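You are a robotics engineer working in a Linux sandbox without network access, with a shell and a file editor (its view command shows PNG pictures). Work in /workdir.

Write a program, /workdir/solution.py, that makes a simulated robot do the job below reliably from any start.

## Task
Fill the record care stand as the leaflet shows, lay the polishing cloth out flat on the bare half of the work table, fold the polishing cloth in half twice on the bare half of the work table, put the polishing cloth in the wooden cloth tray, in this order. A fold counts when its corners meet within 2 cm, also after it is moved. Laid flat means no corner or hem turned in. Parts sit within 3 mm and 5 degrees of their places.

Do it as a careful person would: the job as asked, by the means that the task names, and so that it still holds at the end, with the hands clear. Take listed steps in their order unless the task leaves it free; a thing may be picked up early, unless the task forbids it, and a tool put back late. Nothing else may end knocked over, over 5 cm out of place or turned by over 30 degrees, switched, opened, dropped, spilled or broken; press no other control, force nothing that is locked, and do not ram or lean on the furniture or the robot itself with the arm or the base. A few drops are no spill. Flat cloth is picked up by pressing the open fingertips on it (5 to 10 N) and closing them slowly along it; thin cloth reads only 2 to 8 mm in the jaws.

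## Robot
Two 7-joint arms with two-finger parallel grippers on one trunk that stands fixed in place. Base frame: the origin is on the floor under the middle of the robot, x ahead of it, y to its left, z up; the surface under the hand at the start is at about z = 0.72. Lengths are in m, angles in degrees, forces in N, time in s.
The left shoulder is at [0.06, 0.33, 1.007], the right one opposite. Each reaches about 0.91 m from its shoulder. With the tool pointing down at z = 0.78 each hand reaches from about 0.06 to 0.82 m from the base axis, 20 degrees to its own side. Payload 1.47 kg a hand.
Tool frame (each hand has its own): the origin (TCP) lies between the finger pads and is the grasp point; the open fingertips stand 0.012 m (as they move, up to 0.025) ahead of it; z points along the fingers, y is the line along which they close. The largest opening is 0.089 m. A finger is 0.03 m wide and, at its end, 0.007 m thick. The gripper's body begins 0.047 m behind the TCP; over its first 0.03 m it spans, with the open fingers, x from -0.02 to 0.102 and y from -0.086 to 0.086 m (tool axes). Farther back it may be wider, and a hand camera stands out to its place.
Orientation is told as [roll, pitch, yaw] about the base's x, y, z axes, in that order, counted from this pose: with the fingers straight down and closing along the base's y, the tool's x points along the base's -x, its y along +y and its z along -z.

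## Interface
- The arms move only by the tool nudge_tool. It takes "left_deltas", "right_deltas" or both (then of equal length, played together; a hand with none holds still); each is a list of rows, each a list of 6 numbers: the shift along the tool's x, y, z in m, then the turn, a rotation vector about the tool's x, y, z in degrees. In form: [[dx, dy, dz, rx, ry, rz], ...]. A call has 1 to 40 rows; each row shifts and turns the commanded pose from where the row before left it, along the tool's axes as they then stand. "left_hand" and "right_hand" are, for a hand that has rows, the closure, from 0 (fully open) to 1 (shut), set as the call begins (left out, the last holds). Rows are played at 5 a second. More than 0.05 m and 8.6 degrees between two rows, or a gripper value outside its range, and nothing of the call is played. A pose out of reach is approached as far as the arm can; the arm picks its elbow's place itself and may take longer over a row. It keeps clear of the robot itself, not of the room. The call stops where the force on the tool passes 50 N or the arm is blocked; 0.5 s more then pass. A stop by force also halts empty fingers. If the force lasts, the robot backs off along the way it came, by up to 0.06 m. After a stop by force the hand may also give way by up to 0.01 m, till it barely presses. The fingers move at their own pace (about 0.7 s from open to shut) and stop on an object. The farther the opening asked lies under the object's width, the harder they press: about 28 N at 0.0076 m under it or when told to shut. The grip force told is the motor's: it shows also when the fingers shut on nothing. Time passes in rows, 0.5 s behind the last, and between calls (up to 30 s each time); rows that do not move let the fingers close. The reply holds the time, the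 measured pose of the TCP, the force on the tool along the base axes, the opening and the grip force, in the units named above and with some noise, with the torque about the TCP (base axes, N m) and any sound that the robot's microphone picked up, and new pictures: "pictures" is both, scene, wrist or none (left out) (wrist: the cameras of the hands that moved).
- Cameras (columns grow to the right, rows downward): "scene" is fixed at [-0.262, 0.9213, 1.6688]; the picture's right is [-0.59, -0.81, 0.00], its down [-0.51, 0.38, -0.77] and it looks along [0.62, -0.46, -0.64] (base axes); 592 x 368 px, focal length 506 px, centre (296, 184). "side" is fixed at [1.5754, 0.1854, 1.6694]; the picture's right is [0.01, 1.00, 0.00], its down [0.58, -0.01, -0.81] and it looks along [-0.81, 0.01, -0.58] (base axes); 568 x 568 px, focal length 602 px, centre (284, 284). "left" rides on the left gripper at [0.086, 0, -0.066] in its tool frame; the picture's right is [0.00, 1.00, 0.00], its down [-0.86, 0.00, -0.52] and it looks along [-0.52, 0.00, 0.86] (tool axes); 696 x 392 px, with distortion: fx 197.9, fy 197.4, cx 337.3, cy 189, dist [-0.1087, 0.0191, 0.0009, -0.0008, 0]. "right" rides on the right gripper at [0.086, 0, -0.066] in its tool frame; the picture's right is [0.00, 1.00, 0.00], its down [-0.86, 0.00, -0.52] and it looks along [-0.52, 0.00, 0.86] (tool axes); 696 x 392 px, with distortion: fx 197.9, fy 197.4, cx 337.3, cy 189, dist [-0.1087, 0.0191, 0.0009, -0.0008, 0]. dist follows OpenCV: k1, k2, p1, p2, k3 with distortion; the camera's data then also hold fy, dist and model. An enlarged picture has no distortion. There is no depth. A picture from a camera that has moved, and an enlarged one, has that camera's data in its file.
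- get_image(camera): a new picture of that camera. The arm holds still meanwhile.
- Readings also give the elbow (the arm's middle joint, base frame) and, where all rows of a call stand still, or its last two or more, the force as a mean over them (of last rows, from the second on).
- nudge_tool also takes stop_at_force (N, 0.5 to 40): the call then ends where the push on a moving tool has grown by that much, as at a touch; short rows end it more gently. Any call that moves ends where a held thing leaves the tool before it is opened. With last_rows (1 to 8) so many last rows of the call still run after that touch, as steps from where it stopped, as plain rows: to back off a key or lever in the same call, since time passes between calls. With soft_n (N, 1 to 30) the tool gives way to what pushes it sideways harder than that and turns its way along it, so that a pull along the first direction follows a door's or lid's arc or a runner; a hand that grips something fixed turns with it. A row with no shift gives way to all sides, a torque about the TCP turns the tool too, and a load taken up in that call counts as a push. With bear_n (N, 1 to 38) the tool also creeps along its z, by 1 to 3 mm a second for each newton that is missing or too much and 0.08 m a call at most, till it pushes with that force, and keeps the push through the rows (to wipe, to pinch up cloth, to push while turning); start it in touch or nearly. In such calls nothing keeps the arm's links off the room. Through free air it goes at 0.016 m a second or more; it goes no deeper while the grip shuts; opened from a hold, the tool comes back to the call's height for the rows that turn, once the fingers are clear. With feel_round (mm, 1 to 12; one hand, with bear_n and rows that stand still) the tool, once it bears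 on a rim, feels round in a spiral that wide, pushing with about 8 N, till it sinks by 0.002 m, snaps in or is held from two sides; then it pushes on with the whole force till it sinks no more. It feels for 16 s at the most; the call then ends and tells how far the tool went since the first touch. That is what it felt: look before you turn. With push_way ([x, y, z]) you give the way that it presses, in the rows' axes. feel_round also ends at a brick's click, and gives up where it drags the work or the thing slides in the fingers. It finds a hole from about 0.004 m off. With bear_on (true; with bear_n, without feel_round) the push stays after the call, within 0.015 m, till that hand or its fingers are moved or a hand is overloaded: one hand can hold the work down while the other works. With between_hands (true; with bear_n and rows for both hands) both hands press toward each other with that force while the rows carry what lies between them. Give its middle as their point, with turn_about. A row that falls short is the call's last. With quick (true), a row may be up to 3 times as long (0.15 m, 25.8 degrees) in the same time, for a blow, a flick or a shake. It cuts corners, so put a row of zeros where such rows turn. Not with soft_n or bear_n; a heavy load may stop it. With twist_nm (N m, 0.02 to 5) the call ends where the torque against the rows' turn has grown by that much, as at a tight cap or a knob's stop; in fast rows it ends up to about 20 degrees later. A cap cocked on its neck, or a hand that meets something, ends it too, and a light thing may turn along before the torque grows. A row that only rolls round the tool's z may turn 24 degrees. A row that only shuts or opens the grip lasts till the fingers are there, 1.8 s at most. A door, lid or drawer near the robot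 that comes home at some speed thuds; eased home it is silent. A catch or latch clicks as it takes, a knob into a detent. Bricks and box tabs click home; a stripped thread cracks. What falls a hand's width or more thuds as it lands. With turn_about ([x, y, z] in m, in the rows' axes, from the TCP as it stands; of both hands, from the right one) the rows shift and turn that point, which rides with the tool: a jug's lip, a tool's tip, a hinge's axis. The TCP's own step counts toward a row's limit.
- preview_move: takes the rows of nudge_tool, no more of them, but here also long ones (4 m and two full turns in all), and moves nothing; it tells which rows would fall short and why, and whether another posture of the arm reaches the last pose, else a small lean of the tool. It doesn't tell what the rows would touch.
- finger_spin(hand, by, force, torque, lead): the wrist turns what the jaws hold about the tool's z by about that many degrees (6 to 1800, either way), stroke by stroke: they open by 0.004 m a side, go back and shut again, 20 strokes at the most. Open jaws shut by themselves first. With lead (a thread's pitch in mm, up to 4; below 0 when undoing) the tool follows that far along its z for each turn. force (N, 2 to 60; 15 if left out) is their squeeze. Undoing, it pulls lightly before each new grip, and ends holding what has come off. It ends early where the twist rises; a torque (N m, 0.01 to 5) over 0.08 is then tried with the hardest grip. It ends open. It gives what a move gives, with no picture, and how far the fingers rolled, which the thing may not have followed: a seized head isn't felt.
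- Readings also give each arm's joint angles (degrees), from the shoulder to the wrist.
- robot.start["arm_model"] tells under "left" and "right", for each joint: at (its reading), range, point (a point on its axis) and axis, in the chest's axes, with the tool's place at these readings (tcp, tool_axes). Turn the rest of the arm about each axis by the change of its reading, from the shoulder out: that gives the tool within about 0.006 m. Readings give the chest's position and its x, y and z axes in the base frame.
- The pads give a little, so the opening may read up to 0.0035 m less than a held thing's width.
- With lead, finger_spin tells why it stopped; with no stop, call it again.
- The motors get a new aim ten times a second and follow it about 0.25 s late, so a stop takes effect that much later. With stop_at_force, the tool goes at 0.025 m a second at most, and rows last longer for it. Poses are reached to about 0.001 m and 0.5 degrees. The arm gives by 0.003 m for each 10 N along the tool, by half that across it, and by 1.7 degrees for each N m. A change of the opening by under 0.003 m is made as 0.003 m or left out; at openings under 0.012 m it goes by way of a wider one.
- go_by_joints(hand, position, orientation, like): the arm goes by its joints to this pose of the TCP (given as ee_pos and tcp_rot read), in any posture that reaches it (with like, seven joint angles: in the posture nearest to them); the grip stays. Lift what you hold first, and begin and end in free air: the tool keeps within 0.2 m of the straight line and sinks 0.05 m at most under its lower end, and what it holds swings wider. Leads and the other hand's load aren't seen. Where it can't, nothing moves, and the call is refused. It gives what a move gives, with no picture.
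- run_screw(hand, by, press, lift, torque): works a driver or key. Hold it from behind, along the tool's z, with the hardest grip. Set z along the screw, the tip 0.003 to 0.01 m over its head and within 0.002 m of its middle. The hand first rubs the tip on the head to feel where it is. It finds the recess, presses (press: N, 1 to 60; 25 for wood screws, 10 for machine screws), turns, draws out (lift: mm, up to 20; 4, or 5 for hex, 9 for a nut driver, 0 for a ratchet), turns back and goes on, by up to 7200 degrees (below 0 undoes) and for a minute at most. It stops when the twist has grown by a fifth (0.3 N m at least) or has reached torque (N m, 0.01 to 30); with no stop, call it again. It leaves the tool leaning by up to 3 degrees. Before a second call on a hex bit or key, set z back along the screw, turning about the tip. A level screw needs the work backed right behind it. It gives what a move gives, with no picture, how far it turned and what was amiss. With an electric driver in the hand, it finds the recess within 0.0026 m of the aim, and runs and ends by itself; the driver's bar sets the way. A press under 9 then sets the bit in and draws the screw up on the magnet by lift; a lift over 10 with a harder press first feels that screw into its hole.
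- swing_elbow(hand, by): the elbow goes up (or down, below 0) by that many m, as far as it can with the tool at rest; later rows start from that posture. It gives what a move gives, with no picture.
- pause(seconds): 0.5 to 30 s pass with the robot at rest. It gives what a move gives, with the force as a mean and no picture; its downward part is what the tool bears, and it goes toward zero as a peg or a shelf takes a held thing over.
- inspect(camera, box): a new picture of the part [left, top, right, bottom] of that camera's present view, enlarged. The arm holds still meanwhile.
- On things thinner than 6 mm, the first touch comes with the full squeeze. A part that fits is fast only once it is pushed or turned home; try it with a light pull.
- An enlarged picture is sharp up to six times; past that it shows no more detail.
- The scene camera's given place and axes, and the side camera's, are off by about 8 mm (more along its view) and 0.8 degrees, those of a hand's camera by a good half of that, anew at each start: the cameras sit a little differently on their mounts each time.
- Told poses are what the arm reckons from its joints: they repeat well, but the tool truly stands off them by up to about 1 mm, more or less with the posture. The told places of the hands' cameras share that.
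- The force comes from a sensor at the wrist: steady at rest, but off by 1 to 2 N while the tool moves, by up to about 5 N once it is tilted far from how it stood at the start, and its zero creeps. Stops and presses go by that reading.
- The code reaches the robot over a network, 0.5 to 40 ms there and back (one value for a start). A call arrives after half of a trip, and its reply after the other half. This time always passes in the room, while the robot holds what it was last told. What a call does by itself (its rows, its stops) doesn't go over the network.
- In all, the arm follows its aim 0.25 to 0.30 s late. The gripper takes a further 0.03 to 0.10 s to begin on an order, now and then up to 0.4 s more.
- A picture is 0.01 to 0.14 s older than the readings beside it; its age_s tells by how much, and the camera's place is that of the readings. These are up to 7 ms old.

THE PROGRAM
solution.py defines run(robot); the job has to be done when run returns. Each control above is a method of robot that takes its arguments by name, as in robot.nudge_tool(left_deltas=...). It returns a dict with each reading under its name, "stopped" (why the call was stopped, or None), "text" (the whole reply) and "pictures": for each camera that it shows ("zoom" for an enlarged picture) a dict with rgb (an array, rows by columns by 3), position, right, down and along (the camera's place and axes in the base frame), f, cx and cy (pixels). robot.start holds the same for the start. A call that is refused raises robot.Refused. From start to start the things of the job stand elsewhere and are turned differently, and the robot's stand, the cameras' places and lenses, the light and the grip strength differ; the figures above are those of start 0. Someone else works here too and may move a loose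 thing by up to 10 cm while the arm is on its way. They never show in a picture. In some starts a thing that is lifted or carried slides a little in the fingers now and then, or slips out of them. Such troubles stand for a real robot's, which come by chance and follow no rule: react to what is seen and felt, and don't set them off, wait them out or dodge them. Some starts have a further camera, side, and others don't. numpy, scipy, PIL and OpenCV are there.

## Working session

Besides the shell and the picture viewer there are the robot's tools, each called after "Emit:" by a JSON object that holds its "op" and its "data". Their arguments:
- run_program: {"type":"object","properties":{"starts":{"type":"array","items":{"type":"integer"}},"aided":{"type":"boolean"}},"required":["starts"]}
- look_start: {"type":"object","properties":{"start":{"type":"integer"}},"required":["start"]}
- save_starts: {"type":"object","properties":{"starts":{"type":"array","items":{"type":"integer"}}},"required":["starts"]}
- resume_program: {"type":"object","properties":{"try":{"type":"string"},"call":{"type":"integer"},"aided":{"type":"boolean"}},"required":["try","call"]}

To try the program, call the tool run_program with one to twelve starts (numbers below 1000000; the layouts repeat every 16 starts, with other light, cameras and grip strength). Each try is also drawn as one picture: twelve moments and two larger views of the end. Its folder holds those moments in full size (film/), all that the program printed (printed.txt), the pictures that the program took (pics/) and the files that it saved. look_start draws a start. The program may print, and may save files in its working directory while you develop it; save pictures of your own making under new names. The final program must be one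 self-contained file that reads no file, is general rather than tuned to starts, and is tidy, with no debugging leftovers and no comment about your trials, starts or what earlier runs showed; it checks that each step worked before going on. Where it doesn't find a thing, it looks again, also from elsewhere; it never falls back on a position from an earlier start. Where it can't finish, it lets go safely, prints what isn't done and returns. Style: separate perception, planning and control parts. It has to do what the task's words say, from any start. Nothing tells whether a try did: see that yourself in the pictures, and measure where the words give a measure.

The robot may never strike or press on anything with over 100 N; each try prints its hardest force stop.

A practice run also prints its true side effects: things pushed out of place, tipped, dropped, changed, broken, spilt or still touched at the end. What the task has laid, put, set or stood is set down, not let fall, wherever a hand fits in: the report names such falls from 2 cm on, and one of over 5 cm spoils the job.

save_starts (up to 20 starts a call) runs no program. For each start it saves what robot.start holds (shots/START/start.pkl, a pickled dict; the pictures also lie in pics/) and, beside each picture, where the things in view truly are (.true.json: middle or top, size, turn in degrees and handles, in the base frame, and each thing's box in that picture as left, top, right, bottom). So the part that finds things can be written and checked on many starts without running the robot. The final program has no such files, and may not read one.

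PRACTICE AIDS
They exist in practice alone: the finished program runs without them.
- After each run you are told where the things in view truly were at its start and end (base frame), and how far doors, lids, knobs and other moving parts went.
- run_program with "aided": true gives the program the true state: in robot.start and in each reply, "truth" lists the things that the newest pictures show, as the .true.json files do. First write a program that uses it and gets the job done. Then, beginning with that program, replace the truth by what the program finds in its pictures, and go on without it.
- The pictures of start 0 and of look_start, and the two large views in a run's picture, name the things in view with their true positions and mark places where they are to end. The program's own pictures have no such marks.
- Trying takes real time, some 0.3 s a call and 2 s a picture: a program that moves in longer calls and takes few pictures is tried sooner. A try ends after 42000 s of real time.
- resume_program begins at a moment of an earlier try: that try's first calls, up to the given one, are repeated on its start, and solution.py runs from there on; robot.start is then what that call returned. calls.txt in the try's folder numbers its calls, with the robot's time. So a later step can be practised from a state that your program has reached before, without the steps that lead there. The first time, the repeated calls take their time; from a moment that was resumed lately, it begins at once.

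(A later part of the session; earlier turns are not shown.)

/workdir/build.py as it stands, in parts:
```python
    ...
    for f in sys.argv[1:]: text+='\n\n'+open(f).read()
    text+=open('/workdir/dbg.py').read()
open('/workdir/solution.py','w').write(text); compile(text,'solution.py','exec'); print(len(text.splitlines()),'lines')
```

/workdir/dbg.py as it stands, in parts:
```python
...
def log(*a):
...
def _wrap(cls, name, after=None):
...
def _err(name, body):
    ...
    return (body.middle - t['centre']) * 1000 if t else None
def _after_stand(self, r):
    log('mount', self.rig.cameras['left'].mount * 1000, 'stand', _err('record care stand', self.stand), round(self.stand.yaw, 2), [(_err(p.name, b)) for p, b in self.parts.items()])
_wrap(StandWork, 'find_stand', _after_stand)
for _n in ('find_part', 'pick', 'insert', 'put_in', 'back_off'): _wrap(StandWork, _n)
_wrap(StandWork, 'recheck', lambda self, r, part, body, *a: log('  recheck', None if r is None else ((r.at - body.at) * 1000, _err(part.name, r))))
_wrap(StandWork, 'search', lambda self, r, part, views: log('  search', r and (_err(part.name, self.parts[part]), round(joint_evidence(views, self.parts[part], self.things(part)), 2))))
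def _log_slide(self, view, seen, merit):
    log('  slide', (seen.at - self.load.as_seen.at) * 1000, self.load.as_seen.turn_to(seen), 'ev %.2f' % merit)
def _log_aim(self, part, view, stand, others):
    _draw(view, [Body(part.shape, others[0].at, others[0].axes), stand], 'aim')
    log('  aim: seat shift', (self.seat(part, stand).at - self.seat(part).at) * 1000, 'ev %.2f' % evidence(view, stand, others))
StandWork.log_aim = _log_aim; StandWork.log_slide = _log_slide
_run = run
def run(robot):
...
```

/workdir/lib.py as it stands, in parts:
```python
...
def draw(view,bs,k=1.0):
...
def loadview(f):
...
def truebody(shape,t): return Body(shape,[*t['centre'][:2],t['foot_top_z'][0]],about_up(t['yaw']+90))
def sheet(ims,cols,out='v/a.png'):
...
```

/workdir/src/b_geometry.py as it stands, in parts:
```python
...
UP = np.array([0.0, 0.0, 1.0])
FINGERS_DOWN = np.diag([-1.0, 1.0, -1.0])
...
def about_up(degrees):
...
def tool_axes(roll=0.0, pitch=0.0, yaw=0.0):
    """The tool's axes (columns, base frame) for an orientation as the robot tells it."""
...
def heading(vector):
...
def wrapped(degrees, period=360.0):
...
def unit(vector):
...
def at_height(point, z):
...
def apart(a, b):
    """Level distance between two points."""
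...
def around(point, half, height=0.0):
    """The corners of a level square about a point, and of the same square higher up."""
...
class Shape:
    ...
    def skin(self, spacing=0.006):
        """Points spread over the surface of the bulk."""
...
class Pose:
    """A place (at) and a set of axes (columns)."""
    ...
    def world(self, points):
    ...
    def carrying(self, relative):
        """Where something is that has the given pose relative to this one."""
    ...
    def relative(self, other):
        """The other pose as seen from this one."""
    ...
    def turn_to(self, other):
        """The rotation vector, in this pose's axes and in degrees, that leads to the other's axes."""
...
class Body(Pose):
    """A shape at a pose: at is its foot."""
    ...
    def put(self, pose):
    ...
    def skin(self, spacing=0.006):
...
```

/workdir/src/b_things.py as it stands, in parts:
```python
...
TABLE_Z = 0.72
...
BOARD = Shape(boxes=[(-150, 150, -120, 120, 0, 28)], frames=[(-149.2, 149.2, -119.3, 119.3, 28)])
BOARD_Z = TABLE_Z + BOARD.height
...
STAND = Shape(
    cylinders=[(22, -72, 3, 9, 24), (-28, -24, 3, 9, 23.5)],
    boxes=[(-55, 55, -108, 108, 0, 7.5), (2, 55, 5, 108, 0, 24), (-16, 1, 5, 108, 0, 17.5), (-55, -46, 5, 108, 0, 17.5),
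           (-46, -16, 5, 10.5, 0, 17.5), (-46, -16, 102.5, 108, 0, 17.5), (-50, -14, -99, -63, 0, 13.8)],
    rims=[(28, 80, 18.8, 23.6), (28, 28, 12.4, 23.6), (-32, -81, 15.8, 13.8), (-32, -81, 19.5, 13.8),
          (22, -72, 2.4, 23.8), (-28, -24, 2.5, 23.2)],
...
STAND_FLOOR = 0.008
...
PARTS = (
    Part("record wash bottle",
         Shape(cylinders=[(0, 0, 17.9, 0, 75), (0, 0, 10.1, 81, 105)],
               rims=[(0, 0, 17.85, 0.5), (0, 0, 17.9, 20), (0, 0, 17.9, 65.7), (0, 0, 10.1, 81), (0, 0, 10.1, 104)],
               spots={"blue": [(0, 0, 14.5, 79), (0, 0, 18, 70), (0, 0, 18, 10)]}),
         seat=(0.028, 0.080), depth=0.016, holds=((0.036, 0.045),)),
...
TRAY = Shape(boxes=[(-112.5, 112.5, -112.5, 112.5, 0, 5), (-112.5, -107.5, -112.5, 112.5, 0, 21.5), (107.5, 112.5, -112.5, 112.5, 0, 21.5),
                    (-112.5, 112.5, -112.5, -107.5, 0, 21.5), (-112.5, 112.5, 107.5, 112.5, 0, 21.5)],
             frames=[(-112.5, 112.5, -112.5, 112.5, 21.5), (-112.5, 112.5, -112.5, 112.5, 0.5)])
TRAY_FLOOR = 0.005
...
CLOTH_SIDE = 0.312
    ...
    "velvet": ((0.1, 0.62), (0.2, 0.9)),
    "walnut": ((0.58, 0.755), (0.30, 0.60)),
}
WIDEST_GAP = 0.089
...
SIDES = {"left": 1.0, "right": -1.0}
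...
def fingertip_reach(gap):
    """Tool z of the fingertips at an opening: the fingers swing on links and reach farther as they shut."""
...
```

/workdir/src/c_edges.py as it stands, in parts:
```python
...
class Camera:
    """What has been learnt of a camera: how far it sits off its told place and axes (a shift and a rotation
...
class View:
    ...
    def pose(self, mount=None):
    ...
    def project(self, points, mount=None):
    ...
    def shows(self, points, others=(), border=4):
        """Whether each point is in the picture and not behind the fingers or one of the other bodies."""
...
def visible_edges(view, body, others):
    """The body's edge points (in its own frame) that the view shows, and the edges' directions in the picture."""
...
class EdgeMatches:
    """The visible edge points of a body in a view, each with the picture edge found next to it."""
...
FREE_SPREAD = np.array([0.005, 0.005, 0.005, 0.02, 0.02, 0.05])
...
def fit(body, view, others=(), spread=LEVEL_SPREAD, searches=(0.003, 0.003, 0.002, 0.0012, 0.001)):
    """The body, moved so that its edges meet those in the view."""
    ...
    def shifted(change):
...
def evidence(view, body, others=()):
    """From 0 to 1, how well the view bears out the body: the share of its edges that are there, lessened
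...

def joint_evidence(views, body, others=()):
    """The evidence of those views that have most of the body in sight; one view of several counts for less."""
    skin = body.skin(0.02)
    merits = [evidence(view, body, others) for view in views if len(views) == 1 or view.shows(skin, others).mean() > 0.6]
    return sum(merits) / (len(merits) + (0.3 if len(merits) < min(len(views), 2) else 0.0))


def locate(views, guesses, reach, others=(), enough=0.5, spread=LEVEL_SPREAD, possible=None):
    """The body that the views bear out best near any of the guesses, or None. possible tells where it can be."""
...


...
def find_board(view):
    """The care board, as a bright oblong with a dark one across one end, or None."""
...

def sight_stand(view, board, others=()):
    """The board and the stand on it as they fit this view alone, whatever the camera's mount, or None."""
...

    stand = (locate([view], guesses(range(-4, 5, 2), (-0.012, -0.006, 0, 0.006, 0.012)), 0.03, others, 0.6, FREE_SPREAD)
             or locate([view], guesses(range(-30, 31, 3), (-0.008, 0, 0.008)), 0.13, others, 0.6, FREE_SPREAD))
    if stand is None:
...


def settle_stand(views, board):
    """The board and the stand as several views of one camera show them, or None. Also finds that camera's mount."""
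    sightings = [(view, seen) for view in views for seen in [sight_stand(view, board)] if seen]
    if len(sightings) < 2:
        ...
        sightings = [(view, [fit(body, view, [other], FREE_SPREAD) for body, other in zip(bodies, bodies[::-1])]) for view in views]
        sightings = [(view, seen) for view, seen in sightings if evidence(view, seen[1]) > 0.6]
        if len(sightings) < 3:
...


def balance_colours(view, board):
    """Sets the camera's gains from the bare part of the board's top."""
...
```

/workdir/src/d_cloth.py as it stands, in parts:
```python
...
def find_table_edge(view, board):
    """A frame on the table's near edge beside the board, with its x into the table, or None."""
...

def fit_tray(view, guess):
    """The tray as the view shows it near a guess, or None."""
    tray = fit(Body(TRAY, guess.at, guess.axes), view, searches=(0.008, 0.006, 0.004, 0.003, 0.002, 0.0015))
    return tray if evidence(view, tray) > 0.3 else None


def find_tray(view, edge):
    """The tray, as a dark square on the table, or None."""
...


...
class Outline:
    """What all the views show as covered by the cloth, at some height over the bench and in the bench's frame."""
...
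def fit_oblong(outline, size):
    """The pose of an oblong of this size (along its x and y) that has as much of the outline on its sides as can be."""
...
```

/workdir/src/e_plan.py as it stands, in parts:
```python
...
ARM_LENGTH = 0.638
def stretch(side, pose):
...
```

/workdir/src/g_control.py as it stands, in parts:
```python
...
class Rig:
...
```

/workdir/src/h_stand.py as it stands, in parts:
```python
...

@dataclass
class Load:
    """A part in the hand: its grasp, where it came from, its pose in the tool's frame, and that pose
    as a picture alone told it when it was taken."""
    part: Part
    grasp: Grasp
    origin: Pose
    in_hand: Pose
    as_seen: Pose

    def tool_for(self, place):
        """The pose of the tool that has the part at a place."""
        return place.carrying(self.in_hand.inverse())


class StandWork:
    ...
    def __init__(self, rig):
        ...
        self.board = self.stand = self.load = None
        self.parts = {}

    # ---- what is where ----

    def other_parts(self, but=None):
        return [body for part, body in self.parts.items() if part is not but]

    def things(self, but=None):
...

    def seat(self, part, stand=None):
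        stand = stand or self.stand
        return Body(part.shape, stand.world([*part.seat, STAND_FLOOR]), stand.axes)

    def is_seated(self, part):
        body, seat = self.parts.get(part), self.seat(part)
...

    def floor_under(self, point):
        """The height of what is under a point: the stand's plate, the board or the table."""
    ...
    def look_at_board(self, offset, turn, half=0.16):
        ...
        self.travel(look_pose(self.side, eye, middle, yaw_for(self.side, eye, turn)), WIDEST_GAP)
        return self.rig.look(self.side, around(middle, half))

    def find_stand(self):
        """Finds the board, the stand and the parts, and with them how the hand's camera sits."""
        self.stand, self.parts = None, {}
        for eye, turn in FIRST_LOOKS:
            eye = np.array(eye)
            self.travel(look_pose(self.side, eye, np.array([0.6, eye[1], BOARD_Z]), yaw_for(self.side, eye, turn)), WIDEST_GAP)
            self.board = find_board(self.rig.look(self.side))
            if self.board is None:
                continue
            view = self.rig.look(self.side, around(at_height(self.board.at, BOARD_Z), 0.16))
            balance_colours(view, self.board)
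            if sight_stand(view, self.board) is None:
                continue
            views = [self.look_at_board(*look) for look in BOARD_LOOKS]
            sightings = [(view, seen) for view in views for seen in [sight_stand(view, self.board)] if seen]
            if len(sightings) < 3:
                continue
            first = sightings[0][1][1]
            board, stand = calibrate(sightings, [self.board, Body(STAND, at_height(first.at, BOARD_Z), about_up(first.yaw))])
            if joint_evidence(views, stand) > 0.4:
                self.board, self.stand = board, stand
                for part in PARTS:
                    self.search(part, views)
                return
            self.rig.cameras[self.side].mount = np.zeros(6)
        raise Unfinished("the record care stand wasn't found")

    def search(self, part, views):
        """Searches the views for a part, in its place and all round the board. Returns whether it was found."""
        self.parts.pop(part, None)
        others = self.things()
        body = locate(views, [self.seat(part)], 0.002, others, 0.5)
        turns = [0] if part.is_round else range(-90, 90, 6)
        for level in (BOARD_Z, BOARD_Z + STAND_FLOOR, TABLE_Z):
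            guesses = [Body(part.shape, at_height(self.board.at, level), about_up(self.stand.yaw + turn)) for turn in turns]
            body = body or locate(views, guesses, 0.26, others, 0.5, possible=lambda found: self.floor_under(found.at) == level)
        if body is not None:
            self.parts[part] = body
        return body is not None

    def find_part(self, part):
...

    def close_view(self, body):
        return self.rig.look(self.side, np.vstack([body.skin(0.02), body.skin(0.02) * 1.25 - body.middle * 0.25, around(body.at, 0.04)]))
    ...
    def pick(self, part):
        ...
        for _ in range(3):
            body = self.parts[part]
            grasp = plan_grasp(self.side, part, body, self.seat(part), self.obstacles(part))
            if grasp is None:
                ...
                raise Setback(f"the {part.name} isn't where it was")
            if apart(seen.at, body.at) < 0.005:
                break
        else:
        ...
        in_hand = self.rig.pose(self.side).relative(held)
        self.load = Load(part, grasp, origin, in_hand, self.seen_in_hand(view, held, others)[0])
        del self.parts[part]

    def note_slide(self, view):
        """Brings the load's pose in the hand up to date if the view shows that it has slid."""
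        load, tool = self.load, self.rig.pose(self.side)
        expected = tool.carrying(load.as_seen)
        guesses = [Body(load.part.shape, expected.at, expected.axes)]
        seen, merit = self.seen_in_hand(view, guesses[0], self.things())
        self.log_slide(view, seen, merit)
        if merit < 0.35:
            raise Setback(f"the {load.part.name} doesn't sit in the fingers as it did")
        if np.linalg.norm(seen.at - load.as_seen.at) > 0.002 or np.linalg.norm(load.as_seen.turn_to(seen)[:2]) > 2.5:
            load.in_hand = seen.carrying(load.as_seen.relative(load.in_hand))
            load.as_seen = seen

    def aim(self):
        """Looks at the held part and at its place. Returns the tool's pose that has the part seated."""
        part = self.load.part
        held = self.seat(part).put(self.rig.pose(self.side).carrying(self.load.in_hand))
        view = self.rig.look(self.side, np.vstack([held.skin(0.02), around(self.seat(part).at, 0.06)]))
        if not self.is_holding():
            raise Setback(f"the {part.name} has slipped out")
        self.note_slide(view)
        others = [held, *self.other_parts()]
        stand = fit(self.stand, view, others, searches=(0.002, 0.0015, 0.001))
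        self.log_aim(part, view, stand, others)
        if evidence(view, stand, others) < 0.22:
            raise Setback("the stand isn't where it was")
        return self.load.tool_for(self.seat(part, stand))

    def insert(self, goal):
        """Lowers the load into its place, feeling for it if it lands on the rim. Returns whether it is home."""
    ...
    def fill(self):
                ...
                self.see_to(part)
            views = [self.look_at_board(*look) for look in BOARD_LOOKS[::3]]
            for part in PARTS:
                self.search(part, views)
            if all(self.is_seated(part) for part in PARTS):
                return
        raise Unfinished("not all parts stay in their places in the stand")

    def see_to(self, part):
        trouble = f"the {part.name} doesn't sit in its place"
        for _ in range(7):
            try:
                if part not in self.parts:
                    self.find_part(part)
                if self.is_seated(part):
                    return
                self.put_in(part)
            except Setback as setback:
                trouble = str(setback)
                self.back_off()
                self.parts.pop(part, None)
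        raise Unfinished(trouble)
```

View /workdir/v/a.png

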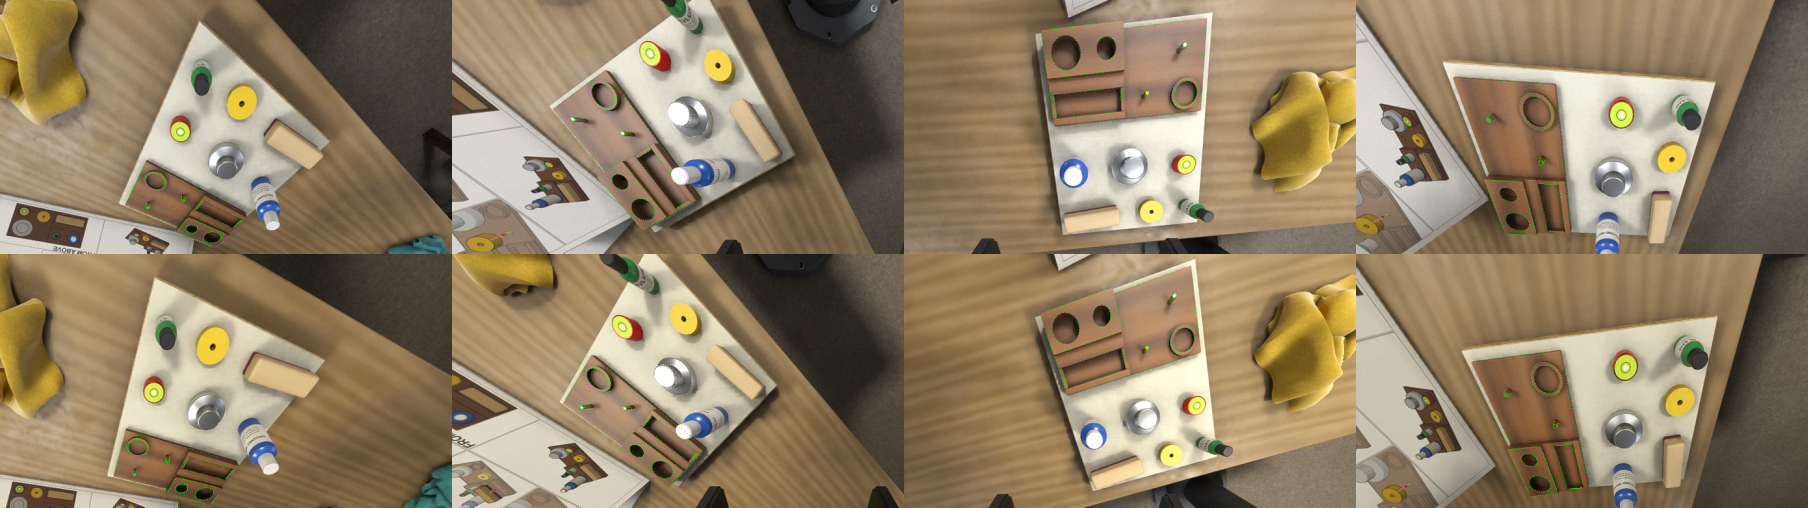

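```bash
cd /workdir && sed -i 's/"walnut": ((0.58, 0.755), (0.30, 0.60))/"walnut": ((0.58, 0.88), (0.30, 0.785))/' src/b_things.py && cat > t.py <<'E'
from lib import *
import re
for run in sorted(glob.glob('runs/028*')+glob.glob('runs/013*')):
    fs=sorted(glob.glob('%s/v*.pkl'%run))[:6]
    vs=[loadview(f) for f in fs]; T=vs[-1][1]; vs=[v for v,_ in vs]
    cam=vs[-1].camera
    for v in vs: v.camera=cam
    board=find_board(vs[0]); t0=time.time()
    ts=truebody(STAND,T['record care stand']); tb=truebody(BOARD,T['cream care board'])
    ok=[sight_stand(v,board) is not None for v in vs[1:]]; t1=time.time()
    r=settle_stand(vs[2:],board)
    print(run[5:],sum(ok),r and [((x.at-t.at)[:2]*1000,round(x.yaw,2)) for x,t in zip(r,(tb,ts))],r and np.array([evidence(v,r[1]) for v in vs[1:]]),'%.1f'%(time.time()-t1))
    if '013' in run and r:
        L=open(run+'/log.txt').read().split('\n')
        i=[k for k,l in enumerate(L) if ' search' in l][6:7]
        if not i: continue
        ns=[int(re.search(r'#(\d+)',l).group(1)) for l in L[:i[0]] if ' look' in l][-2:]
        vs=[loadview('%s/v%03d.pkl'%(run,n))[0] for n in ns]
        for v in vs: v.camera=cam
        st=r[1]; seats=[Body(p.shape,st.world([*p.seat,STAND_FLOOR]),st.axes) for p in PARTS]
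        for v in vs:
            out=[]
            for b in seats:
                o=[st]+[x for x in seats if x is not b]; f=fit(b,v,o)
                out.append('%.2f/%.2f(%d)'%(evidence(v,f,o),v.shows(b.skin(.02),o).mean(),len(EdgeMatches(v,f,o,.001).points)))
            print('    ',*out,'stand %.2f %.2f'%(evidence(v,st),evidence(v,st,seats)))
E
python t.py | sed 's/array//g'
```

```text
013_start1 5 [(([0.12, 0.59]), 0.01), (([0.22, 0.42]), -0.08)] [0.89 0.86 0.82 0.96 0.87] 2.0
     0.45/0.29(32) 0.95/0.55(83) 0.86/1.00(106) 0.97/1.00(76) 0.79/0.84(96) 0.84/0.50(56) stand 0.65 0.80
     0.96/0.39(56) 0.96/0.65(106) 0.93/1.00(108) 0.97/1.00(76) 0.79/0.96(104) 0.96/0.50(56) stand 0.56 0.71
013_start11 5 [(([-0.29, -0.37]), -0.02), (([-0.22, -0.45]), -0.13)] [0.81 0.82 0.76 0.95 0.94] 2.0
     0.95/0.86(130) 0.83/0.65(106) 0.00/1.00(107) 0.00/1.00(75) 0.00/0.84(96) 0.00/0.50(56) stand 0.88 0.94
     0.94/0.86(125) 0.80/0.65(106) 0.00/1.00(106) 0.00/1.00(75) 0.00/1.00(80) 0.00/0.50(56) stand 0.81 0.87
013_start13 5 [(([-0.52,  0.04]), -0.12), (([-0.44, -0.2 ]), -0.15)] [0.91 0.88 0.8  0.92 0.87] 2.1
     0.98/0.86(130) 0.93/0.65(106) 0.91/1.00(108) 0.94/1.00(78) 0.80/0.84(112) 0.00/0.50(56) stand 0.76 0.92
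     0.96/0.83(113) 0.87/0.65(105) 0.74/1.00(107) 0.95/1.00(77) 0.62/1.00(96) 0.00/0.50(56) stand 0.72 0.87
013_start2 5 [(([-0.93, -0.6 ]), 0.02), (([-0.78, -0.6 ]), -0.08)] [0.78 0.81 0.68 0.92 0.94] 2.1
     0.90/0.86(130) 0.76/0.65(106) 0.92/1.00(108) 0.81/1.00(75) 0.63/0.96(102) 0.56/0.50(61) stand 0.31 0.34
     0.96/0.86(126) 0.83/0.65(106) 0.26/1.00(106) 0.88/1.00(76) 0.65/1.00(90) 0.28/0.50(56) stand 0.25 0.26
013_start4 5 [(([-0.05, -0.82]), -0.08), (([-0.07, -0.95]), -0.12)] [0.91 0.89 0.8  0.96 0.97] 2.1
     0.00/0.21(29) 0.95/0.50(63) 0.90/1.00(106) 0.97/1.00(75) 0.79/0.84(97) 0.89/0.50(56) stand 0.69 0.85
     0.96/0.39(54) 0.96/0.65(106) 0.92/1.00(107) 0.97/1.00(78) 0.78/0.84(96) 0.95/0.50(56) stand 0.61 0.77
013_start6 5 [(([0.19, 0.28]), 0.03), (([0.28, 0.13]), -0.03)] [0.84 0.94 0.85 0.96 0.92] 2.0
     0.45/0.27(31) 0.96/0.60(96) 0.87/1.00(106) 0.99/1.00(76) 0.79/0.84(96) 0.80/0.50(56) stand 0.74 0.91
     0.96/0.52(72) 0.99/0.65(106) 0.87/1.00(107) 0.99/1.00(78) 0.79/0.96(111) 0.98/0.50(56) stand 0.64 0.79
013_start7 5 [(([-1.47,  0.23]), 0.11), (([-1.15,  0.34]), 0.05)] [0.85 0.87 0.74 0.93 0.91] 2.0
     0.96/0.86(130) 0.00/0.65(106) 0.00/1.00(108) 0.00/1.00(76) 0.00/0.84(96) 0.00/0.50(56) stand 0.51 0.53
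     0.97/0.83(115) 0.00/0.65(106) 0.00/1.00(106) 0.00/1.00(75) 0.00/1.00(80) 0.00/0.50(56) stand 0.38 0.39
013_start8 5 [(([-1.57, -0.91]), -0.05), (([-1.44, -1.21]), -0.15)] [0.9  0.9  0.84 0.93 0.95] 2.1
     0.44/0.33(40) 0.94/0.65(101) 0.84/1.00(106) 0.97/1.00(78) 0.78/0.84(96) 0.80/0.50(56) stand 0.69 0.85
     0.97/0.55(79) 0.93/0.65(106) 0.91/1.00(107) 0.99/1.00(78) 0.73/0.96(112) 0.95/0.50(56) stand 0.59 0.74
028_start17 5 [(([1.6 , 1.09]), 0.17), (([1.61, 1.13]), -0.0)] [0.87 0.88 0.82 0.94 0.9 ] 2.1
028_start46 5 [(([-0.82, -0.39]), 0.12), (([-0.61, -0.34]), 0.02)] [0.9  0.89 0.83 0.95 0.92] 2.0
028_start57 5 [(([-0.04,  0.13]), -0.03), (([-0.04,  0.01]), -0.06)] [0.92 0.91 0.83 0.97 0.95] 2.0
028_start8 5 [(([-1.54, -0.94]), -0.12), (([-1.23, -1.25]), -0.18)] [0.89 0.89 0.85 0.93 0.94] 2.0
```

```bash
cd /workdir && python - <<'E'
s=open('src/c_edges.py').read()
old=s[s.index('def joint_evidence('):s.index('def locate(')]
new='''def joint_evidence(views, body, others=()):
    """The evidence of the views, each counted by how much it has in sight; one view of several counts for less."""
    weights = [np.clip((len(visible_edges(view, body, others)[0]) - 28) / 20, 0, 1) for view in views]
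    total = sum(weight * evidence(view, body, others) for weight, view in zip(weights, views) if weight)
    return total / max(sum(weights), 1.3 if len(views) > 1 else 0.1)


'''
s=s.replace(old,new)
s=s.replace('def sight_stand(view, board, others=()):','def sight_stand(view, board, enough):').replace('0.03, others, 0.6, FREE_SPREAD)','0.03, (), enough, FREE_SPREAD)').replace('0.13, others, 0.6, FREE_SPREAD)','0.13, (), enough, FREE_SPREAD)')
s=s.replace('def settle_stand(views, board):','def settle_stand(views, board, enough):').replace('[sight_stand(view, board)]','[sight_stand(view, board, enough)]').replace('evidence(view, seen[1]) > 0.6]','evidence(view, seen[1]) > enough]')
open('src/c_edges.py','w').write(s)

s=open('src/h_stand.py').read()
old=s[s.index('@dataclass\nclass Load'):s.index('    def tool_for')]
new='''@dataclass
class Load:
    """A part in the hand: its grasp, where it came from and its pose in the tool's frame. as_seen is that
    pose as a picture alone told it when the part was taken, and merit the evidence for it."""
    part: Part
    grasp: Grasp
    origin: Pose
    in_hand: Pose
    as_seen: Pose
    merit: float

'''
s=s.replace(old,new)
s=s.replace('''        self.parts = {}

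    # ---- what is where ----

    def other_parts(self, but=None):
        return [body for part, body in self.parts.items() if part is not but]
''','''        self.loose = {}
        self.seated = set()

    # ---- what is where ----

    def other_parts(self, but=None):
        places = {**self.loose, **{part: self.seat(part) for part in self.seated}}
        return [body for part, body in places.items() if part is not but]
''')
old=s[s.index('    def is_seated('):s.index('    def floor_under')]
new='''    def note(self, part, body):
        """Notes that a part was seen as body, or that its place isn't known (None)."""
        self.loose.pop(part, None)
        self.seated.discard(part)
        if body is None:
            return
        seat = self.seat(part)
        if apart(body.at, seat.at) < 0.003 and (part.is_round or abs(wrapped(body.yaw - seat.yaw, 180)) < 4):
            self.seated.add(part)
        else:
            self.loose[part] = body

'''
s=s.replace(old,new)
s=s.replace("return self.rig.look(self.side, around(middle, half))","return self.rig.look(self.side, np.vstack([around(middle, half), around(self.board.world([0.085, 0.03, 0.11]), 0.06)]))")
old=s[s.index('    def find_stand('):s.index('    def close_view(')]
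new='''    def find_stand(self):
        """Finds the board, the stand and the parts, and with them how the hand's camera sits."""
        camera, enough = self.rig.cameras[self.side], 0.6 - 0.035 * len(self.seated)
        mount = camera.mount
        self.stand, self.loose, self.seated = None, {}, set()
        for eye, turn in FIRST_LOOKS:
            eye = np.array(eye)
            self.travel(look_pose(self.side, eye, np.array([0.6, eye[1], BOARD_Z]), yaw_for(self.side, eye, turn)), WIDEST_GAP)
            self.board = find_board(self.rig.look(self.side))
            if self.board is None:
                continue
            view = self.rig.look(self.side, around(at_height(self.board.at, BOARD_Z), 0.16))
            balance_colours(view, self.board)
            if sight_stand(view, self.board, 0.75 * enough) is None:
                continue
            views = [self.look_at_board(*look) for look in BOARD_LOOKS]
            found = settle_stand(views, self.board, enough)
            if found:
                self.board, self.stand = found
                self.search(PARTS, views)
                return
            camera.mount = mount
        raise Unfinished("the record care stand wasn't found")

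    def follow_stand(self, views):
        """Brings the stand's place up to date, with a new search if the views don't show it near the old one."""
        stand = locate(views, [self.stand], 0.004, self.other_parts(), 0.4)
        if stand is None:
            self.find_stand()
        else:
            self.stand = stand
        return stand is not None

    def search(self, parts, views):
        """Searches the views for some parts: in their places first, and then all round the board."""
        for part in parts:
            self.note(part, locate(views, [self.seat(part)], 0.002, self.things(part), 0.45))
        for part in parts:
            turns = [0] if part.is_round else range(-90, 90, 6)
            for level in (BOARD_Z, BOARD_Z + STAND_FLOOR, TABLE_Z):
                if part not in self.seated and part not in self.loose:
                    guesses = [Body(part.shape, at_height(self.board.at, level), about_up(self.stand.yaw + turn)) for turn in turns]
                    self.note(part, locate(views, guesses, 0.26, self.things(), 0.5, possible=lambda body: self.floor_under(body.at) == level))

    def find_part(self, part):
        """Looks for a part from one side after another."""
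        views = []
        for look in (*BOARD_LOOKS[::-1], ([-0.22, 0.0, 0.42], 25)):
            views.append(self.look_at_board(*look, half=0.22))
            if len(views) >= 2 and self.follow_stand(views[-2:]):
                self.search([part], views[-2:])
            if part in self.seated or part in self.loose:
                return
        raise Setback(f"the {part.name} isn't to be seen")

'''
s=s.replace(old,new)
s=s.replace('''        self.parts.pop(part, None)
        if seen is not None:
            self.parts[part] = seen
        return seen
''','''        self.note(part, seen)
        return seen
''')
s=s.replace('''            body = self.parts[part]
''','''            body = self.loose[part]
''')
s=s.replace('''        self.load = Load(part, grasp, origin, in_hand, self.seen_in_hand(view, held, others)[0])
        del self.parts[part]
''','''        self.load = Load(part, grasp, origin, in_hand, *self.seen_in_hand(view, held, others))
        self.note(part, None)
''')
old=s[s.index('    def note_slide('):s.index('    def insert(')]
new='''    def note_slide(self, view):
        """Brings the load's pose in the hand up to date if the view clearly shows that it has slid."""
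        load, others = self.load, self.things()
        expected = self.seat(load.part).put(self.rig.pose(self.side).carrying(load.as_seen))
        unmoved = evidence(view, expected, others)
        seen, merit = self.seen_in_hand(view, expected, others)
        if unmoved < 0.6 * load.merit and merit > max(0.75 * load.merit, unmoved + 0.2):
            load.in_hand = seen.carrying(load.as_seen.relative(load.in_hand))
            load.as_seen = seen

    def aim(self):
        """Looks at the held part and at its place. Returns the tool's pose that has the part seated."""
        part = self.load.part
        held = self.seat(part).put(self.rig.pose(self.side).carrying(self.load.in_hand))
        view = self.rig.look(self.side, np.vstack([held.skin(0.02), around(self.seat(part).at, 0.06)]))
        if not self.is_holding():
            raise Setback(f"the {part.name} has slipped out")
        self.note_slide(view)
        others = [held, *self.other_parts()]
        stand = fit(self.stand, view, others, searches=(0.003, 0.002, 0.0015, 0.001))
        if evidence(view, stand, others) < 0.35:
            raise Setback("the stand isn't where it was")
        self.stand = stand
        return self.load.tool_for(self.seat(part))

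'''
s=s.replace(old,new)
s=s.replace('''    def seat(self, part, stand=None):
        stand = stand or self.stand
        return Body(part.shape, stand.world([*part.seat, STAND_FLOOR]), stand.axes)''','''    def seat(self, part):
        return Body(part.shape, self.stand.world([*part.seat, STAND_FLOOR]), self.stand.axes)''')
old=s[s.index('            views = [self.look_at_board(*look) for look in BOARD_LOOKS[::3]]'):]
new='''            views = [self.look_at_board(*look) for look in BOARD_LOOKS[::3]]
            if self.follow_stand(views):
                self.search(PARTS, views)
            if len(self.seated) == len(PARTS):
                return
        raise Unfinished("not all parts stay in their places in the stand")

    def see_to(self, part):
        trouble = f"the {part.name} doesn't sit in its place"
        for _ in range(7):
            try:
                if part not in self.seated and part not in self.loose:
                    self.find_part(part)
                if part in self.seated:
                    return
                self.put_in(part)
            except Setback as setback:
                trouble = str(setback)
                self.back_off()
                self.note(part, None)
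        raise Unfinished(trouble)
'''
s=s.replace(old,new)
s=s.replace('''            if apart(seen.at, body.at) < 0.005:
                break''','''            if part in self.seated:
                raise Setback(f"the {part.name} sits in its place already")
            if apart(seen.at, body.at) < 0.005:
                break''')
open('src/h_stand.py','w').write(s)

s=open('dbg.py').read()
old=s[s.index('def _after_stand'):s.index('_run = run')]
new='''def _after_stand(self, r):
    log('mount', self.rig.cameras['left'].mount * 1000, 'stand', _err('record care stand', self.stand), round(self.stand.yaw, 2))
_wrap(StandWork, 'find_stand', _after_stand)
for _n in ('find_part', 'pick', 'insert', 'put_in', 'back_off'): _wrap(StandWork, _n)
_wrap(StandWork, 'recheck', lambda self, r, part, body, *a: log('  recheck', None if r is None else ((r.at - body.at) * 1000, _err(part.name, r))))
_wrap(StandWork, 'search', lambda self, r, parts, views: log('  search', [p.name.split()[-1] + ':' + ('seated' if p in self.seated else str(_err(p.name, self.loose[p])) if p in self.loose else 'LOST') for p in parts]))
_ns = StandWork.note_slide
def _note_slide(self, view):
    load = self.load; was = load.as_seen; e = self.seat(load.part).put(self.rig.pose(self.side).carrying(was)); seen, merit = self.seen_in_hand(view, e, self.things())
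    _ns(self, view)
    log('  slide', 'TAKEN' if load.as_seen is not was else '', (seen.at - was.at) * 1000, was.turn_to(seen), 'ev0 %.2f unmoved %.2f fit %.2f' % (load.merit, evidence(view, e, self.things()), merit), 'stand ev %.2f' % evidence(view, fit(self.stand, view, [e, *self.other_parts()]), [e, *self.other_parts()]))
StandWork.note_slide = _note_slide
'''
s=s.replace(old,new); open('dbg.py','w').write(s)
E
grep -n "self.parts" src/*.py dbg.py; cat > t.py <<'E'
from lib import *
ims=[]
for s in (8,17,46,57):
    run='runs/028_start%d'%s
    fs=sorted(glob.glob('%s/v*.pkl'%run))
    vs=[loadview(f) for f in fs[:7]]; T=vs[-1][1]; vs=[v for v,_ in vs]; cam=Camera(); cam.gains=vs[-1].camera.gains
    for v in vs: v.camera=cam
    board,st=settle_stand(vs[2:6],find_board(vs[0]),.6); v=vs[6]
    e=find_table_edge(v,board); t=find_tray(v,e); tr=T['wooden cloth tray']; tt=Body(TRAY,[*tr['centre'][:2],.72],about_up(tr['yaw']+90))
    print((e.at-board.at)*1000,heading(e.axes[:,0]),(t.at-tt.at)*1000,t.yaw-tt.yaw,evidence(v,t),tr['size'])
    u=v.project(tt.middle).astype(int); im=draw(v,[tt],2.5); u=(u*2.5).astype(int); ims.append(im[max(u[1]-230,0):u[1]+230,max(u[0]-260,0):u[0]+260])
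sheet(ims[:3],3)
E
python t.py
```

```text
[-193.35 -299.59    0.  ] -0.23632242883627264 [1.78 1.42 0.  ] -1.321571653703515 0.5021495819091797 [0.225, 0.225, 0.022]
[-195.41 -300.59    0.  ] 0.03836905371402105 [6.16 4.32 0.  ] 0.15744692447633923 0.6955361366271973 [0.225, 0.225, 0.022]
[-195.4  -300.41    0.  ] -0.045580493885830214 [ 0.02 -0.6   0.  ] -0.3032389886066227 0.6145833134651184 [0.225, 0.225, 0.022]
[-195.81 -299.89    0.  ] -0.07974730165980089 [1.93 3.39 0.  ] 2.2824720125829376 0.4562525153160095 [0.225, 0.225, 0.022]
```

View /workdir/v/a.png

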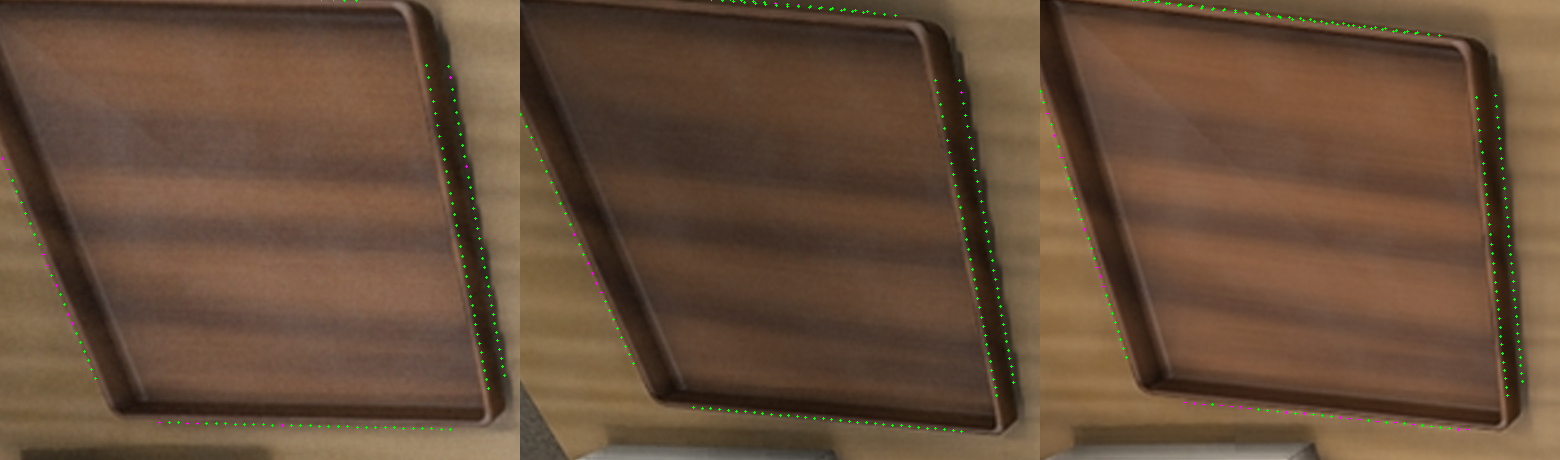

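```bash
cd /workdir && python - <<'E'
s=open('src/d_cloth.py').read()
old=s[s.index('def fit_tray('):s.index('def find_tray(')]
new='''def fit_tray(view, guess):
    """The tray as the view shows it near a guess, or None."""
    guesses = [Body(TRAY, guess.at, guess.axes @ about_up(turn)) for turn in range(-5, 6)]
    return locate([view], guesses, 0.014, (), 0.35)


'''
s=s.replace(old,new); open('src/d_cloth.py','w').write(s)
s=open('src/b_things.py').read()
s=s.replace("frames=[(-112.5, 112.5, -112.5, 112.5, 21.5), (-112.5, 112.5, -112.5, 112.5, 0.5)])","frames=[(-111.5, 111.5, -111.5, 111.5, 21.5), (-112, 112, -112, 112, 0.5), (-107, 107, -107, 107, 5.5)])")
open('src/b_things.py','w').write(s)
E
python t.py
cat >> src/f_cloth.py <<'E'


def is_flat(outline, square):
    sides, corners = side_gaps(outline, square, (CLOTH_SIDE, CLOTH_SIDE)), outline.gap(square.world(CORNERS * HALF))
    return sides.max() < 0.006 and sides.min() > -0.009 and corners.max() < 0.008


def spike_pinch(side, frame, point, closing, opening):
    """A pose for pinching at a point of the frame, closing as near to a heading as the arm can, or None."""
    for turn in (0, 15, -15, 30, -30, 45, -45, 60, -60, 75, -75, 90):
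        pose = pinch_pose(side, frame.world(point), heading(frame.axes[:, 0]) + closing + turn, opening)
        if pose is not None:
            return pose
    return None


def side_spike(outline, held):
    """The place on the outline that is most likely at or near a corner next to the held one, and the way inward."""
    spikes = [(point, inward, angle) for point, inward, angle in outline.spikes()
              if 0.22 < apart(point, held) < 0.35 and point[0] > 0.015]
    if spikes:
        return min(spikes, key=lambda spike: abs(apart(spike[0], held) - 0.28) + 0.0005 * spike[2])[:2]
    away = np.linalg.norm((outline.points - held)[:, :2], axis=1)
    ring = np.flatnonzero((np.abs(away - min(0.3, away.max())) < 0.003) & (outline.points[:, 0] > 0.015))
    if len(ring) == 0:
        return None
    farthest = ring[outline.points[ring, 0].argmax()]
    return outline.points[farthest], -outline.normals[farthest]
E
cat >> src/i_cloth.py <<'E'

    def let_go(self, sides):
        """Opens the fingers where they are, and lifts them out of the cloth."""
        self.rig.hold(sides, 2, 0.04)
        self.move({side: [self.rig.pose(side).shifted(UP * 0.07)] for side in sides}, 0.15, rest=0)

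    def unpinch(self, way):
        """Presses both hands' fingertips on the table and opens them along the cloth, which smooths the pinched ridge."""
        self.rig.hold(BOTH, 3, bear_n=7)
        for gap, shift in ((0.045, 0.030), (0.058, 0.008), (0.070, 0.007)):
            sink = fingertip_reach(self.rig.gap("left")) - fingertip_reach(gap)
            step = way * shift * self.frame.axes[:, 0] - UP * sink
            self.rig.move({side: [self.rig.pose(side).shifted(step)] for side in BOTH}, 0.1, dict.fromkeys(BOTH, gap), 1, bear_n=7)
        self.move({side: [self.rig.pose(side).shifted(UP * 0.06)] for side in BOTH}, 0.15, rest=0)

    def drag(self, points, shifts):
        """Presses each hand's shut fingers on the cloth at its point, and slides them by its shift."""
        poses = {side: tip_pose(side, point, tool_axes(0, 0, yaw_for(side, point, 90)))
                 for side, point in zip(points, self.frame.world(list(points.values())))}
        self.travel({side: pose.shifted(UP * 0.04) for side, pose in poses.items()}, 0.1, dict.fromkeys(poses, 0.0))
        self.move({side: [pose.shifted(UP * 0.005)] for side, pose in poses.items()}, 0.05, rest=1)
        self.rig.hold(list(poses), 2, bear_n=4)
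        ends = {side: self.frame.world(points[side] + shifts[side]) for side in poses}
        self.rig.move({side: [tip_pose(side, at_height(end, fingertips(self.rig.pose(side))[2]), poses[side].axes)]
                       for side, end in ends.items()}, 0.07, rest=1, bear_n=4)
        self.move({side: [self.rig.pose(side).shifted(UP * 0.06)] for side in poses}, 0.15, rest=0)


class ClothWork:
    """Lays the cloth flat, folds it twice and puts it in the tray."""

    def __init__(self, rig, bench):
        self.rig = rig
        self.bench = bench

    def observe(self, looks=(0,)):
        return Outline([self.bench.view(look) for look in looks], self.bench.frame)

    def carry(self, tracks, speed, tilts=None):
        """Leads the hands that hold the cloth, and makes sure that they still do."""
        stopped = self.bench.lead(tracks, speed, tilts)
        if stopped:
            raise Setback(stopped)

    def carry_both(self, track, span, speed, tilts=None):
        """Leads both hands along a track, so far apart along the bench's y."""
        self.carry({side: np.array(track) + [0, sign * span / 2, 0] for side, sign in SIDES.items()}, speed, tilts)

    def span(self):
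        return apart(self.bench.tip("left"), self.bench.tip("right"))

    def midway(self):
        return (self.bench.tip("left") + self.bench.tip("right")) / 2

    # ---- laying flat ----

    def draw_out(self, outline):
        """Lifts a heap by a corner and draws it over the table's edge into a long shape. The right hand keeps hold."""
        bench = self.bench
        inset, turn, opening = self.variant
        pinches = [spike_pinch("right", bench.frame, point + inset * inward, heading(inward) + turn, opening)
                   for point, inward, _ in outline.spikes() if point[0] > 0.01]
        pinches = [pose for pose in pinches if pose is not None]
        if not pinches:
            raise Setback("no corner of the cloth is within reach")
        bench.rest("left")
        bench.pinch({"right": pinches[0]}, opening, 3)
        start, right = bench.tip("right"), -bench.width / 2
        self.carry({"right": [start + UP * 0.1, [0.08, 0.02, 0.36], [0.02, 0.04, 0.42], [-0.08, 0.07, 0.41], [-0.08, 0.08, 0.24],
                              [0.02, 0.07, 0.11], [0.13, 0.03, 0.05], [0.22, -0.07, 0.045], [0.24, right - 0.02, 0.045]]}, 0.17)

    def spread_from_held(self):
        """Takes a second point of the outline with the left hand, stretches the cloth and draws it over the table's edge."""
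        bench, held = self.bench, self.bench.tip("right")
        spike = side_spike(self.observe(), held)
        pose = spike and spike_pinch("left", bench.frame, spike[0] + 0.028 * unit(spike[1] + unit(at_height(held - spike[0], 0))),
                                     heading(held - spike[0]), 0.04)
        if pose is None:
            raise Setback("the cloth shows no second place to take it by")
        bench.pinch({"left": pose}, 0.04, 2)
        self.carry({side: [at_height(bench.tip(side), 0.08)] for side in BOTH}, 0.15)
        self.carry_both([[0.08, 0, 0.33]], self.span() - 0.01, 0.17)
        bench.lead({side: [[0.08, sign * 0.17, 0.33]] for side, sign in SIDES.items()}, 0.05, rest=0, stop_at_force=2.5)
        self.carry_both([[-0.06, 0, 0.34], [-0.06, 0, 0.2], [0.04, 0, 0.08], [0.14, 0, 0.04], [0.29, 0, 0.03], [0.3, 0, 0.015]],
                        self.span() - 0.006, 0.17)
        bench.let_go(BOTH)

    def hem_pinches(self, square, end):
        points = hem_points(square, end)
        closing = heading(self.bench.frame.carrying(square).axes[:, 0])
        poses = {side: pinch_pose(side, self.bench.frame.world(point), closing, CREASE_OPENING) for side, point in points.items()}
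        return poses if all(poses.values()) and min(point[0] for point in points.values()) > 0.042 else None

    def lay_by_near_hem(self, pinches):
        """Lifts the cloth by its near hem and lays it down toward the robot, at first at a shallow slope."""
        self.bench.pinch(pinches, CREASE_OPENING)
        self.carry_both([self.midway() + [0.01, 0, 0.05], [0.2, 0, 0.2], [0.3, 0, 0.25], [0.335, 0, 0.25]], self.span() - 0.002, 0.15)
        self.carry_both([[0.33, 0, 0.232], [0.29, 0, 0.222], [0.25, 0, 0.207], [0.21, 0, 0.18], [0.12, 0, 0.08], [0.085, 0, 0.02],
                         [0.097, 0, 0.004]], self.span(), 0.1)
        self.bench.unpinch(-1)

    def lay_by_far_hem(self, pinches):
        """Lifts the cloth by its far hem and draws it over the table's edge, which opens all that is turned in."""
        self.bench.pinch(pinches, CREASE_OPENING)
        span = self.span() - 0.002
        end = max(x for x in np.arange(0.1, 0.236, 0.005)
                  if all(stretch(side, Pose(self.bench.frame.world([x + 0.045, sign * span / 2, 0.02]), FINGERS_DOWN)) < ARM_LENGTH
                         for side, sign in SIDES.items()))
        self.carry_both([self.midway() + [-0.01, 0, 0.05], [0.05, 0, 0.24], [-0.05, 0, 0.25], [-0.05, 0, 0.14], [0.04, 0, 0.06],
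                         [end + 0.012, 0, 0.02]], span, 0.15)
        self.carry_both([[end, 0, 0.004]], span, 0.05)
        self.bench.unpinch(1)

    def pull_in(self, outline, square):
        """Slides cloth that hangs over the table's edge onto the table."""
        shift = np.array([np.clip(0.335 - outline.points[:, 0].max(), 0.03, 0.08), -outline.centre[1], 0])
        self.bench.drag({"left": outline.centre + [0.03, 0, 0]}, {"left": shift})

    def lay_flat(self):
        """Works on the cloth till it lies flat, and returns its pose."""
        last = None
        for _ in range(self.rounds):
            try:
                self.bench.rest("right")
                outline = self.observe()
                square = fit_oblong(outline, (CLOTH_SIDE, CLOTH_SIDE))
                self.report(outline, square)
                hems = {end: hem_is_open(outline, square, end) and self.hem_pinches(square, end) for end in (-1, 1)}
                if outline.points[:, 0].min() < 0.001 and last != "in":
                    last = "in"
                    self.pull_in(outline, square)
                elif is_flat(outline, square):
                    return square
                elif hems[1] and not (last == "far" and hems[-1]):
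                    last = "far"
                    self.lay_by_far_hem(hems[1])
                elif hems[-1]:
                    last = "near"
                    self.lay_by_near_hem(hems[-1])
                else:
                    last = "out"
                    self.draw_out(Outline([self.bench.view(0), self.bench.view(1)], self.bench.frame))
                    self.spread_from_held()
            except Setback:
                self.bench.let_go(BOTH)
        raise Unfinished("the polishing cloth doesn't lie flat")
E
cat >> xq.py <<'E'
_VIEW = [None]
_oi = Outline.__init__
def _oi2(self, views, *a, **k): _oi(self, views, *a, **k); self.view = views[0]
Outline.__init__ = _oi2
def _report(self, o, sq):
    cs = sq.world(CORNERS * HALF); sg = side_gaps(o, sq, (CLOTH_SIDE,) * 2) * 1000
    log('  SEEN area %.2f' % (o.area / CLOTH_SIDE ** 2), 'sq', sq.at[:2] * 1000, '%.1f' % heading(sq.axes[:, 0]), 'sides', sg.min(1), sg.max(1), 'corners', o.gap(cs) * 1000, 'hems', [bool(hem_is_open(o, sq, e)) for e in (-1, 1)], 'flat', is_flat(o, sq))
    planpic(o.view, o, 'state', [cs])
ClothWork.report = _report
_ss = side_spike
def side_spike(o, held):
    r = _ss(o, held); log('  spikes', [((p[:2] * 1000).round(), round(a), round(apart(p, held) * 1000)) for p, d, a in o.spikes()], r and r[0] * 1000)
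    planpic(o.view, o, 'kite', dots=[r[0]] if r else []); return r
E
python - <<'E'
s=open('/workdir/dbg.py').read()
s=s.replace("_run = run\n","for _n in ('draw_out', 'spread_from_held', 'lay_by_near_hem', 'lay_by_far_hem', 'pull_in', 'fold_once', 'fold_again', 'put_away'):\n    if hasattr(ClothWork, _n): _wrap(ClothWork, _n)\n_run = run\n")
open('/workdir/dbg.py','w').write(s)
E
cat > e1.py <<'E'
def run(robot):
    rig = Rig(robot); b = dev_bench(rig); V = (START // 16) % 4
    c = ClothWork(rig, b); c.variant = [(0.032, 90, 0.04), (0.035, 0, 0.04), (0.04, 45, 0.05), (0.025, 90, 0.03)][V]; c.rounds = 3
    try: c.lay_flat()
    except Unfinished:
        b.rest('right'); o = c.observe(); c.report(o, fit_oblong(o, (CLOTH_SIDE,) * 2))
E
cat > lq.sh <<'E'
#!/bin/bash
# lq.sh run [filter-regex] -> cloth log without plain moves
for d in runs/$1*; do echo "== $d"; sed -n '/ bench \|TRUE\|> /,$p' $d/log.txt | grep -v " look \|File\|\^\^\|^    " | grep "${2:-STOP\|SHORT\|SETBACK\|TRUE\|SEEN\|spikes\| > \|done\|Error\|bench\|hand': 1.0, 'bear}" | sed -e "s/array(//g; s/'[a-z]*_hand': [0-9.]*,\? \?//g; s/ F\[[^]]*\]//g" -e 's/  */ /g; s/\. / /g; s/\.\]/]/g' | cut -c1-${3:-210}; done
E
chmod +x lq.sh; python build.py xp.py xq.py e1.py
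```

```text
[-193.35 -299.59    0.  ] -0.23632242883627264 [-0.84 -1.21  0.  ] 0.060320181125247174 0.7399648427963257 [0.225, 0.225, 0.022]
[-195.41 -300.59    0.  ] 0.03836905371402105 [ 0.79 -0.16  0.  ] 0.08727757406707237 0.84765625 [0.225, 0.225, 0.022]
[-195.4  -300.41    0.  ] -0.045580493885830214 [-1.26 -0.13  0.  ] -0.19938895143665647 0.7986111044883728 [0.225, 0.225, 0.022]
[-195.81 -299.89    0.  ] -0.07974730165980089 [-0.56  1.82  0.  ] 0.4789114263466123 0.73046875 [0.225, 0.225, 0.022]
1847 lines
```

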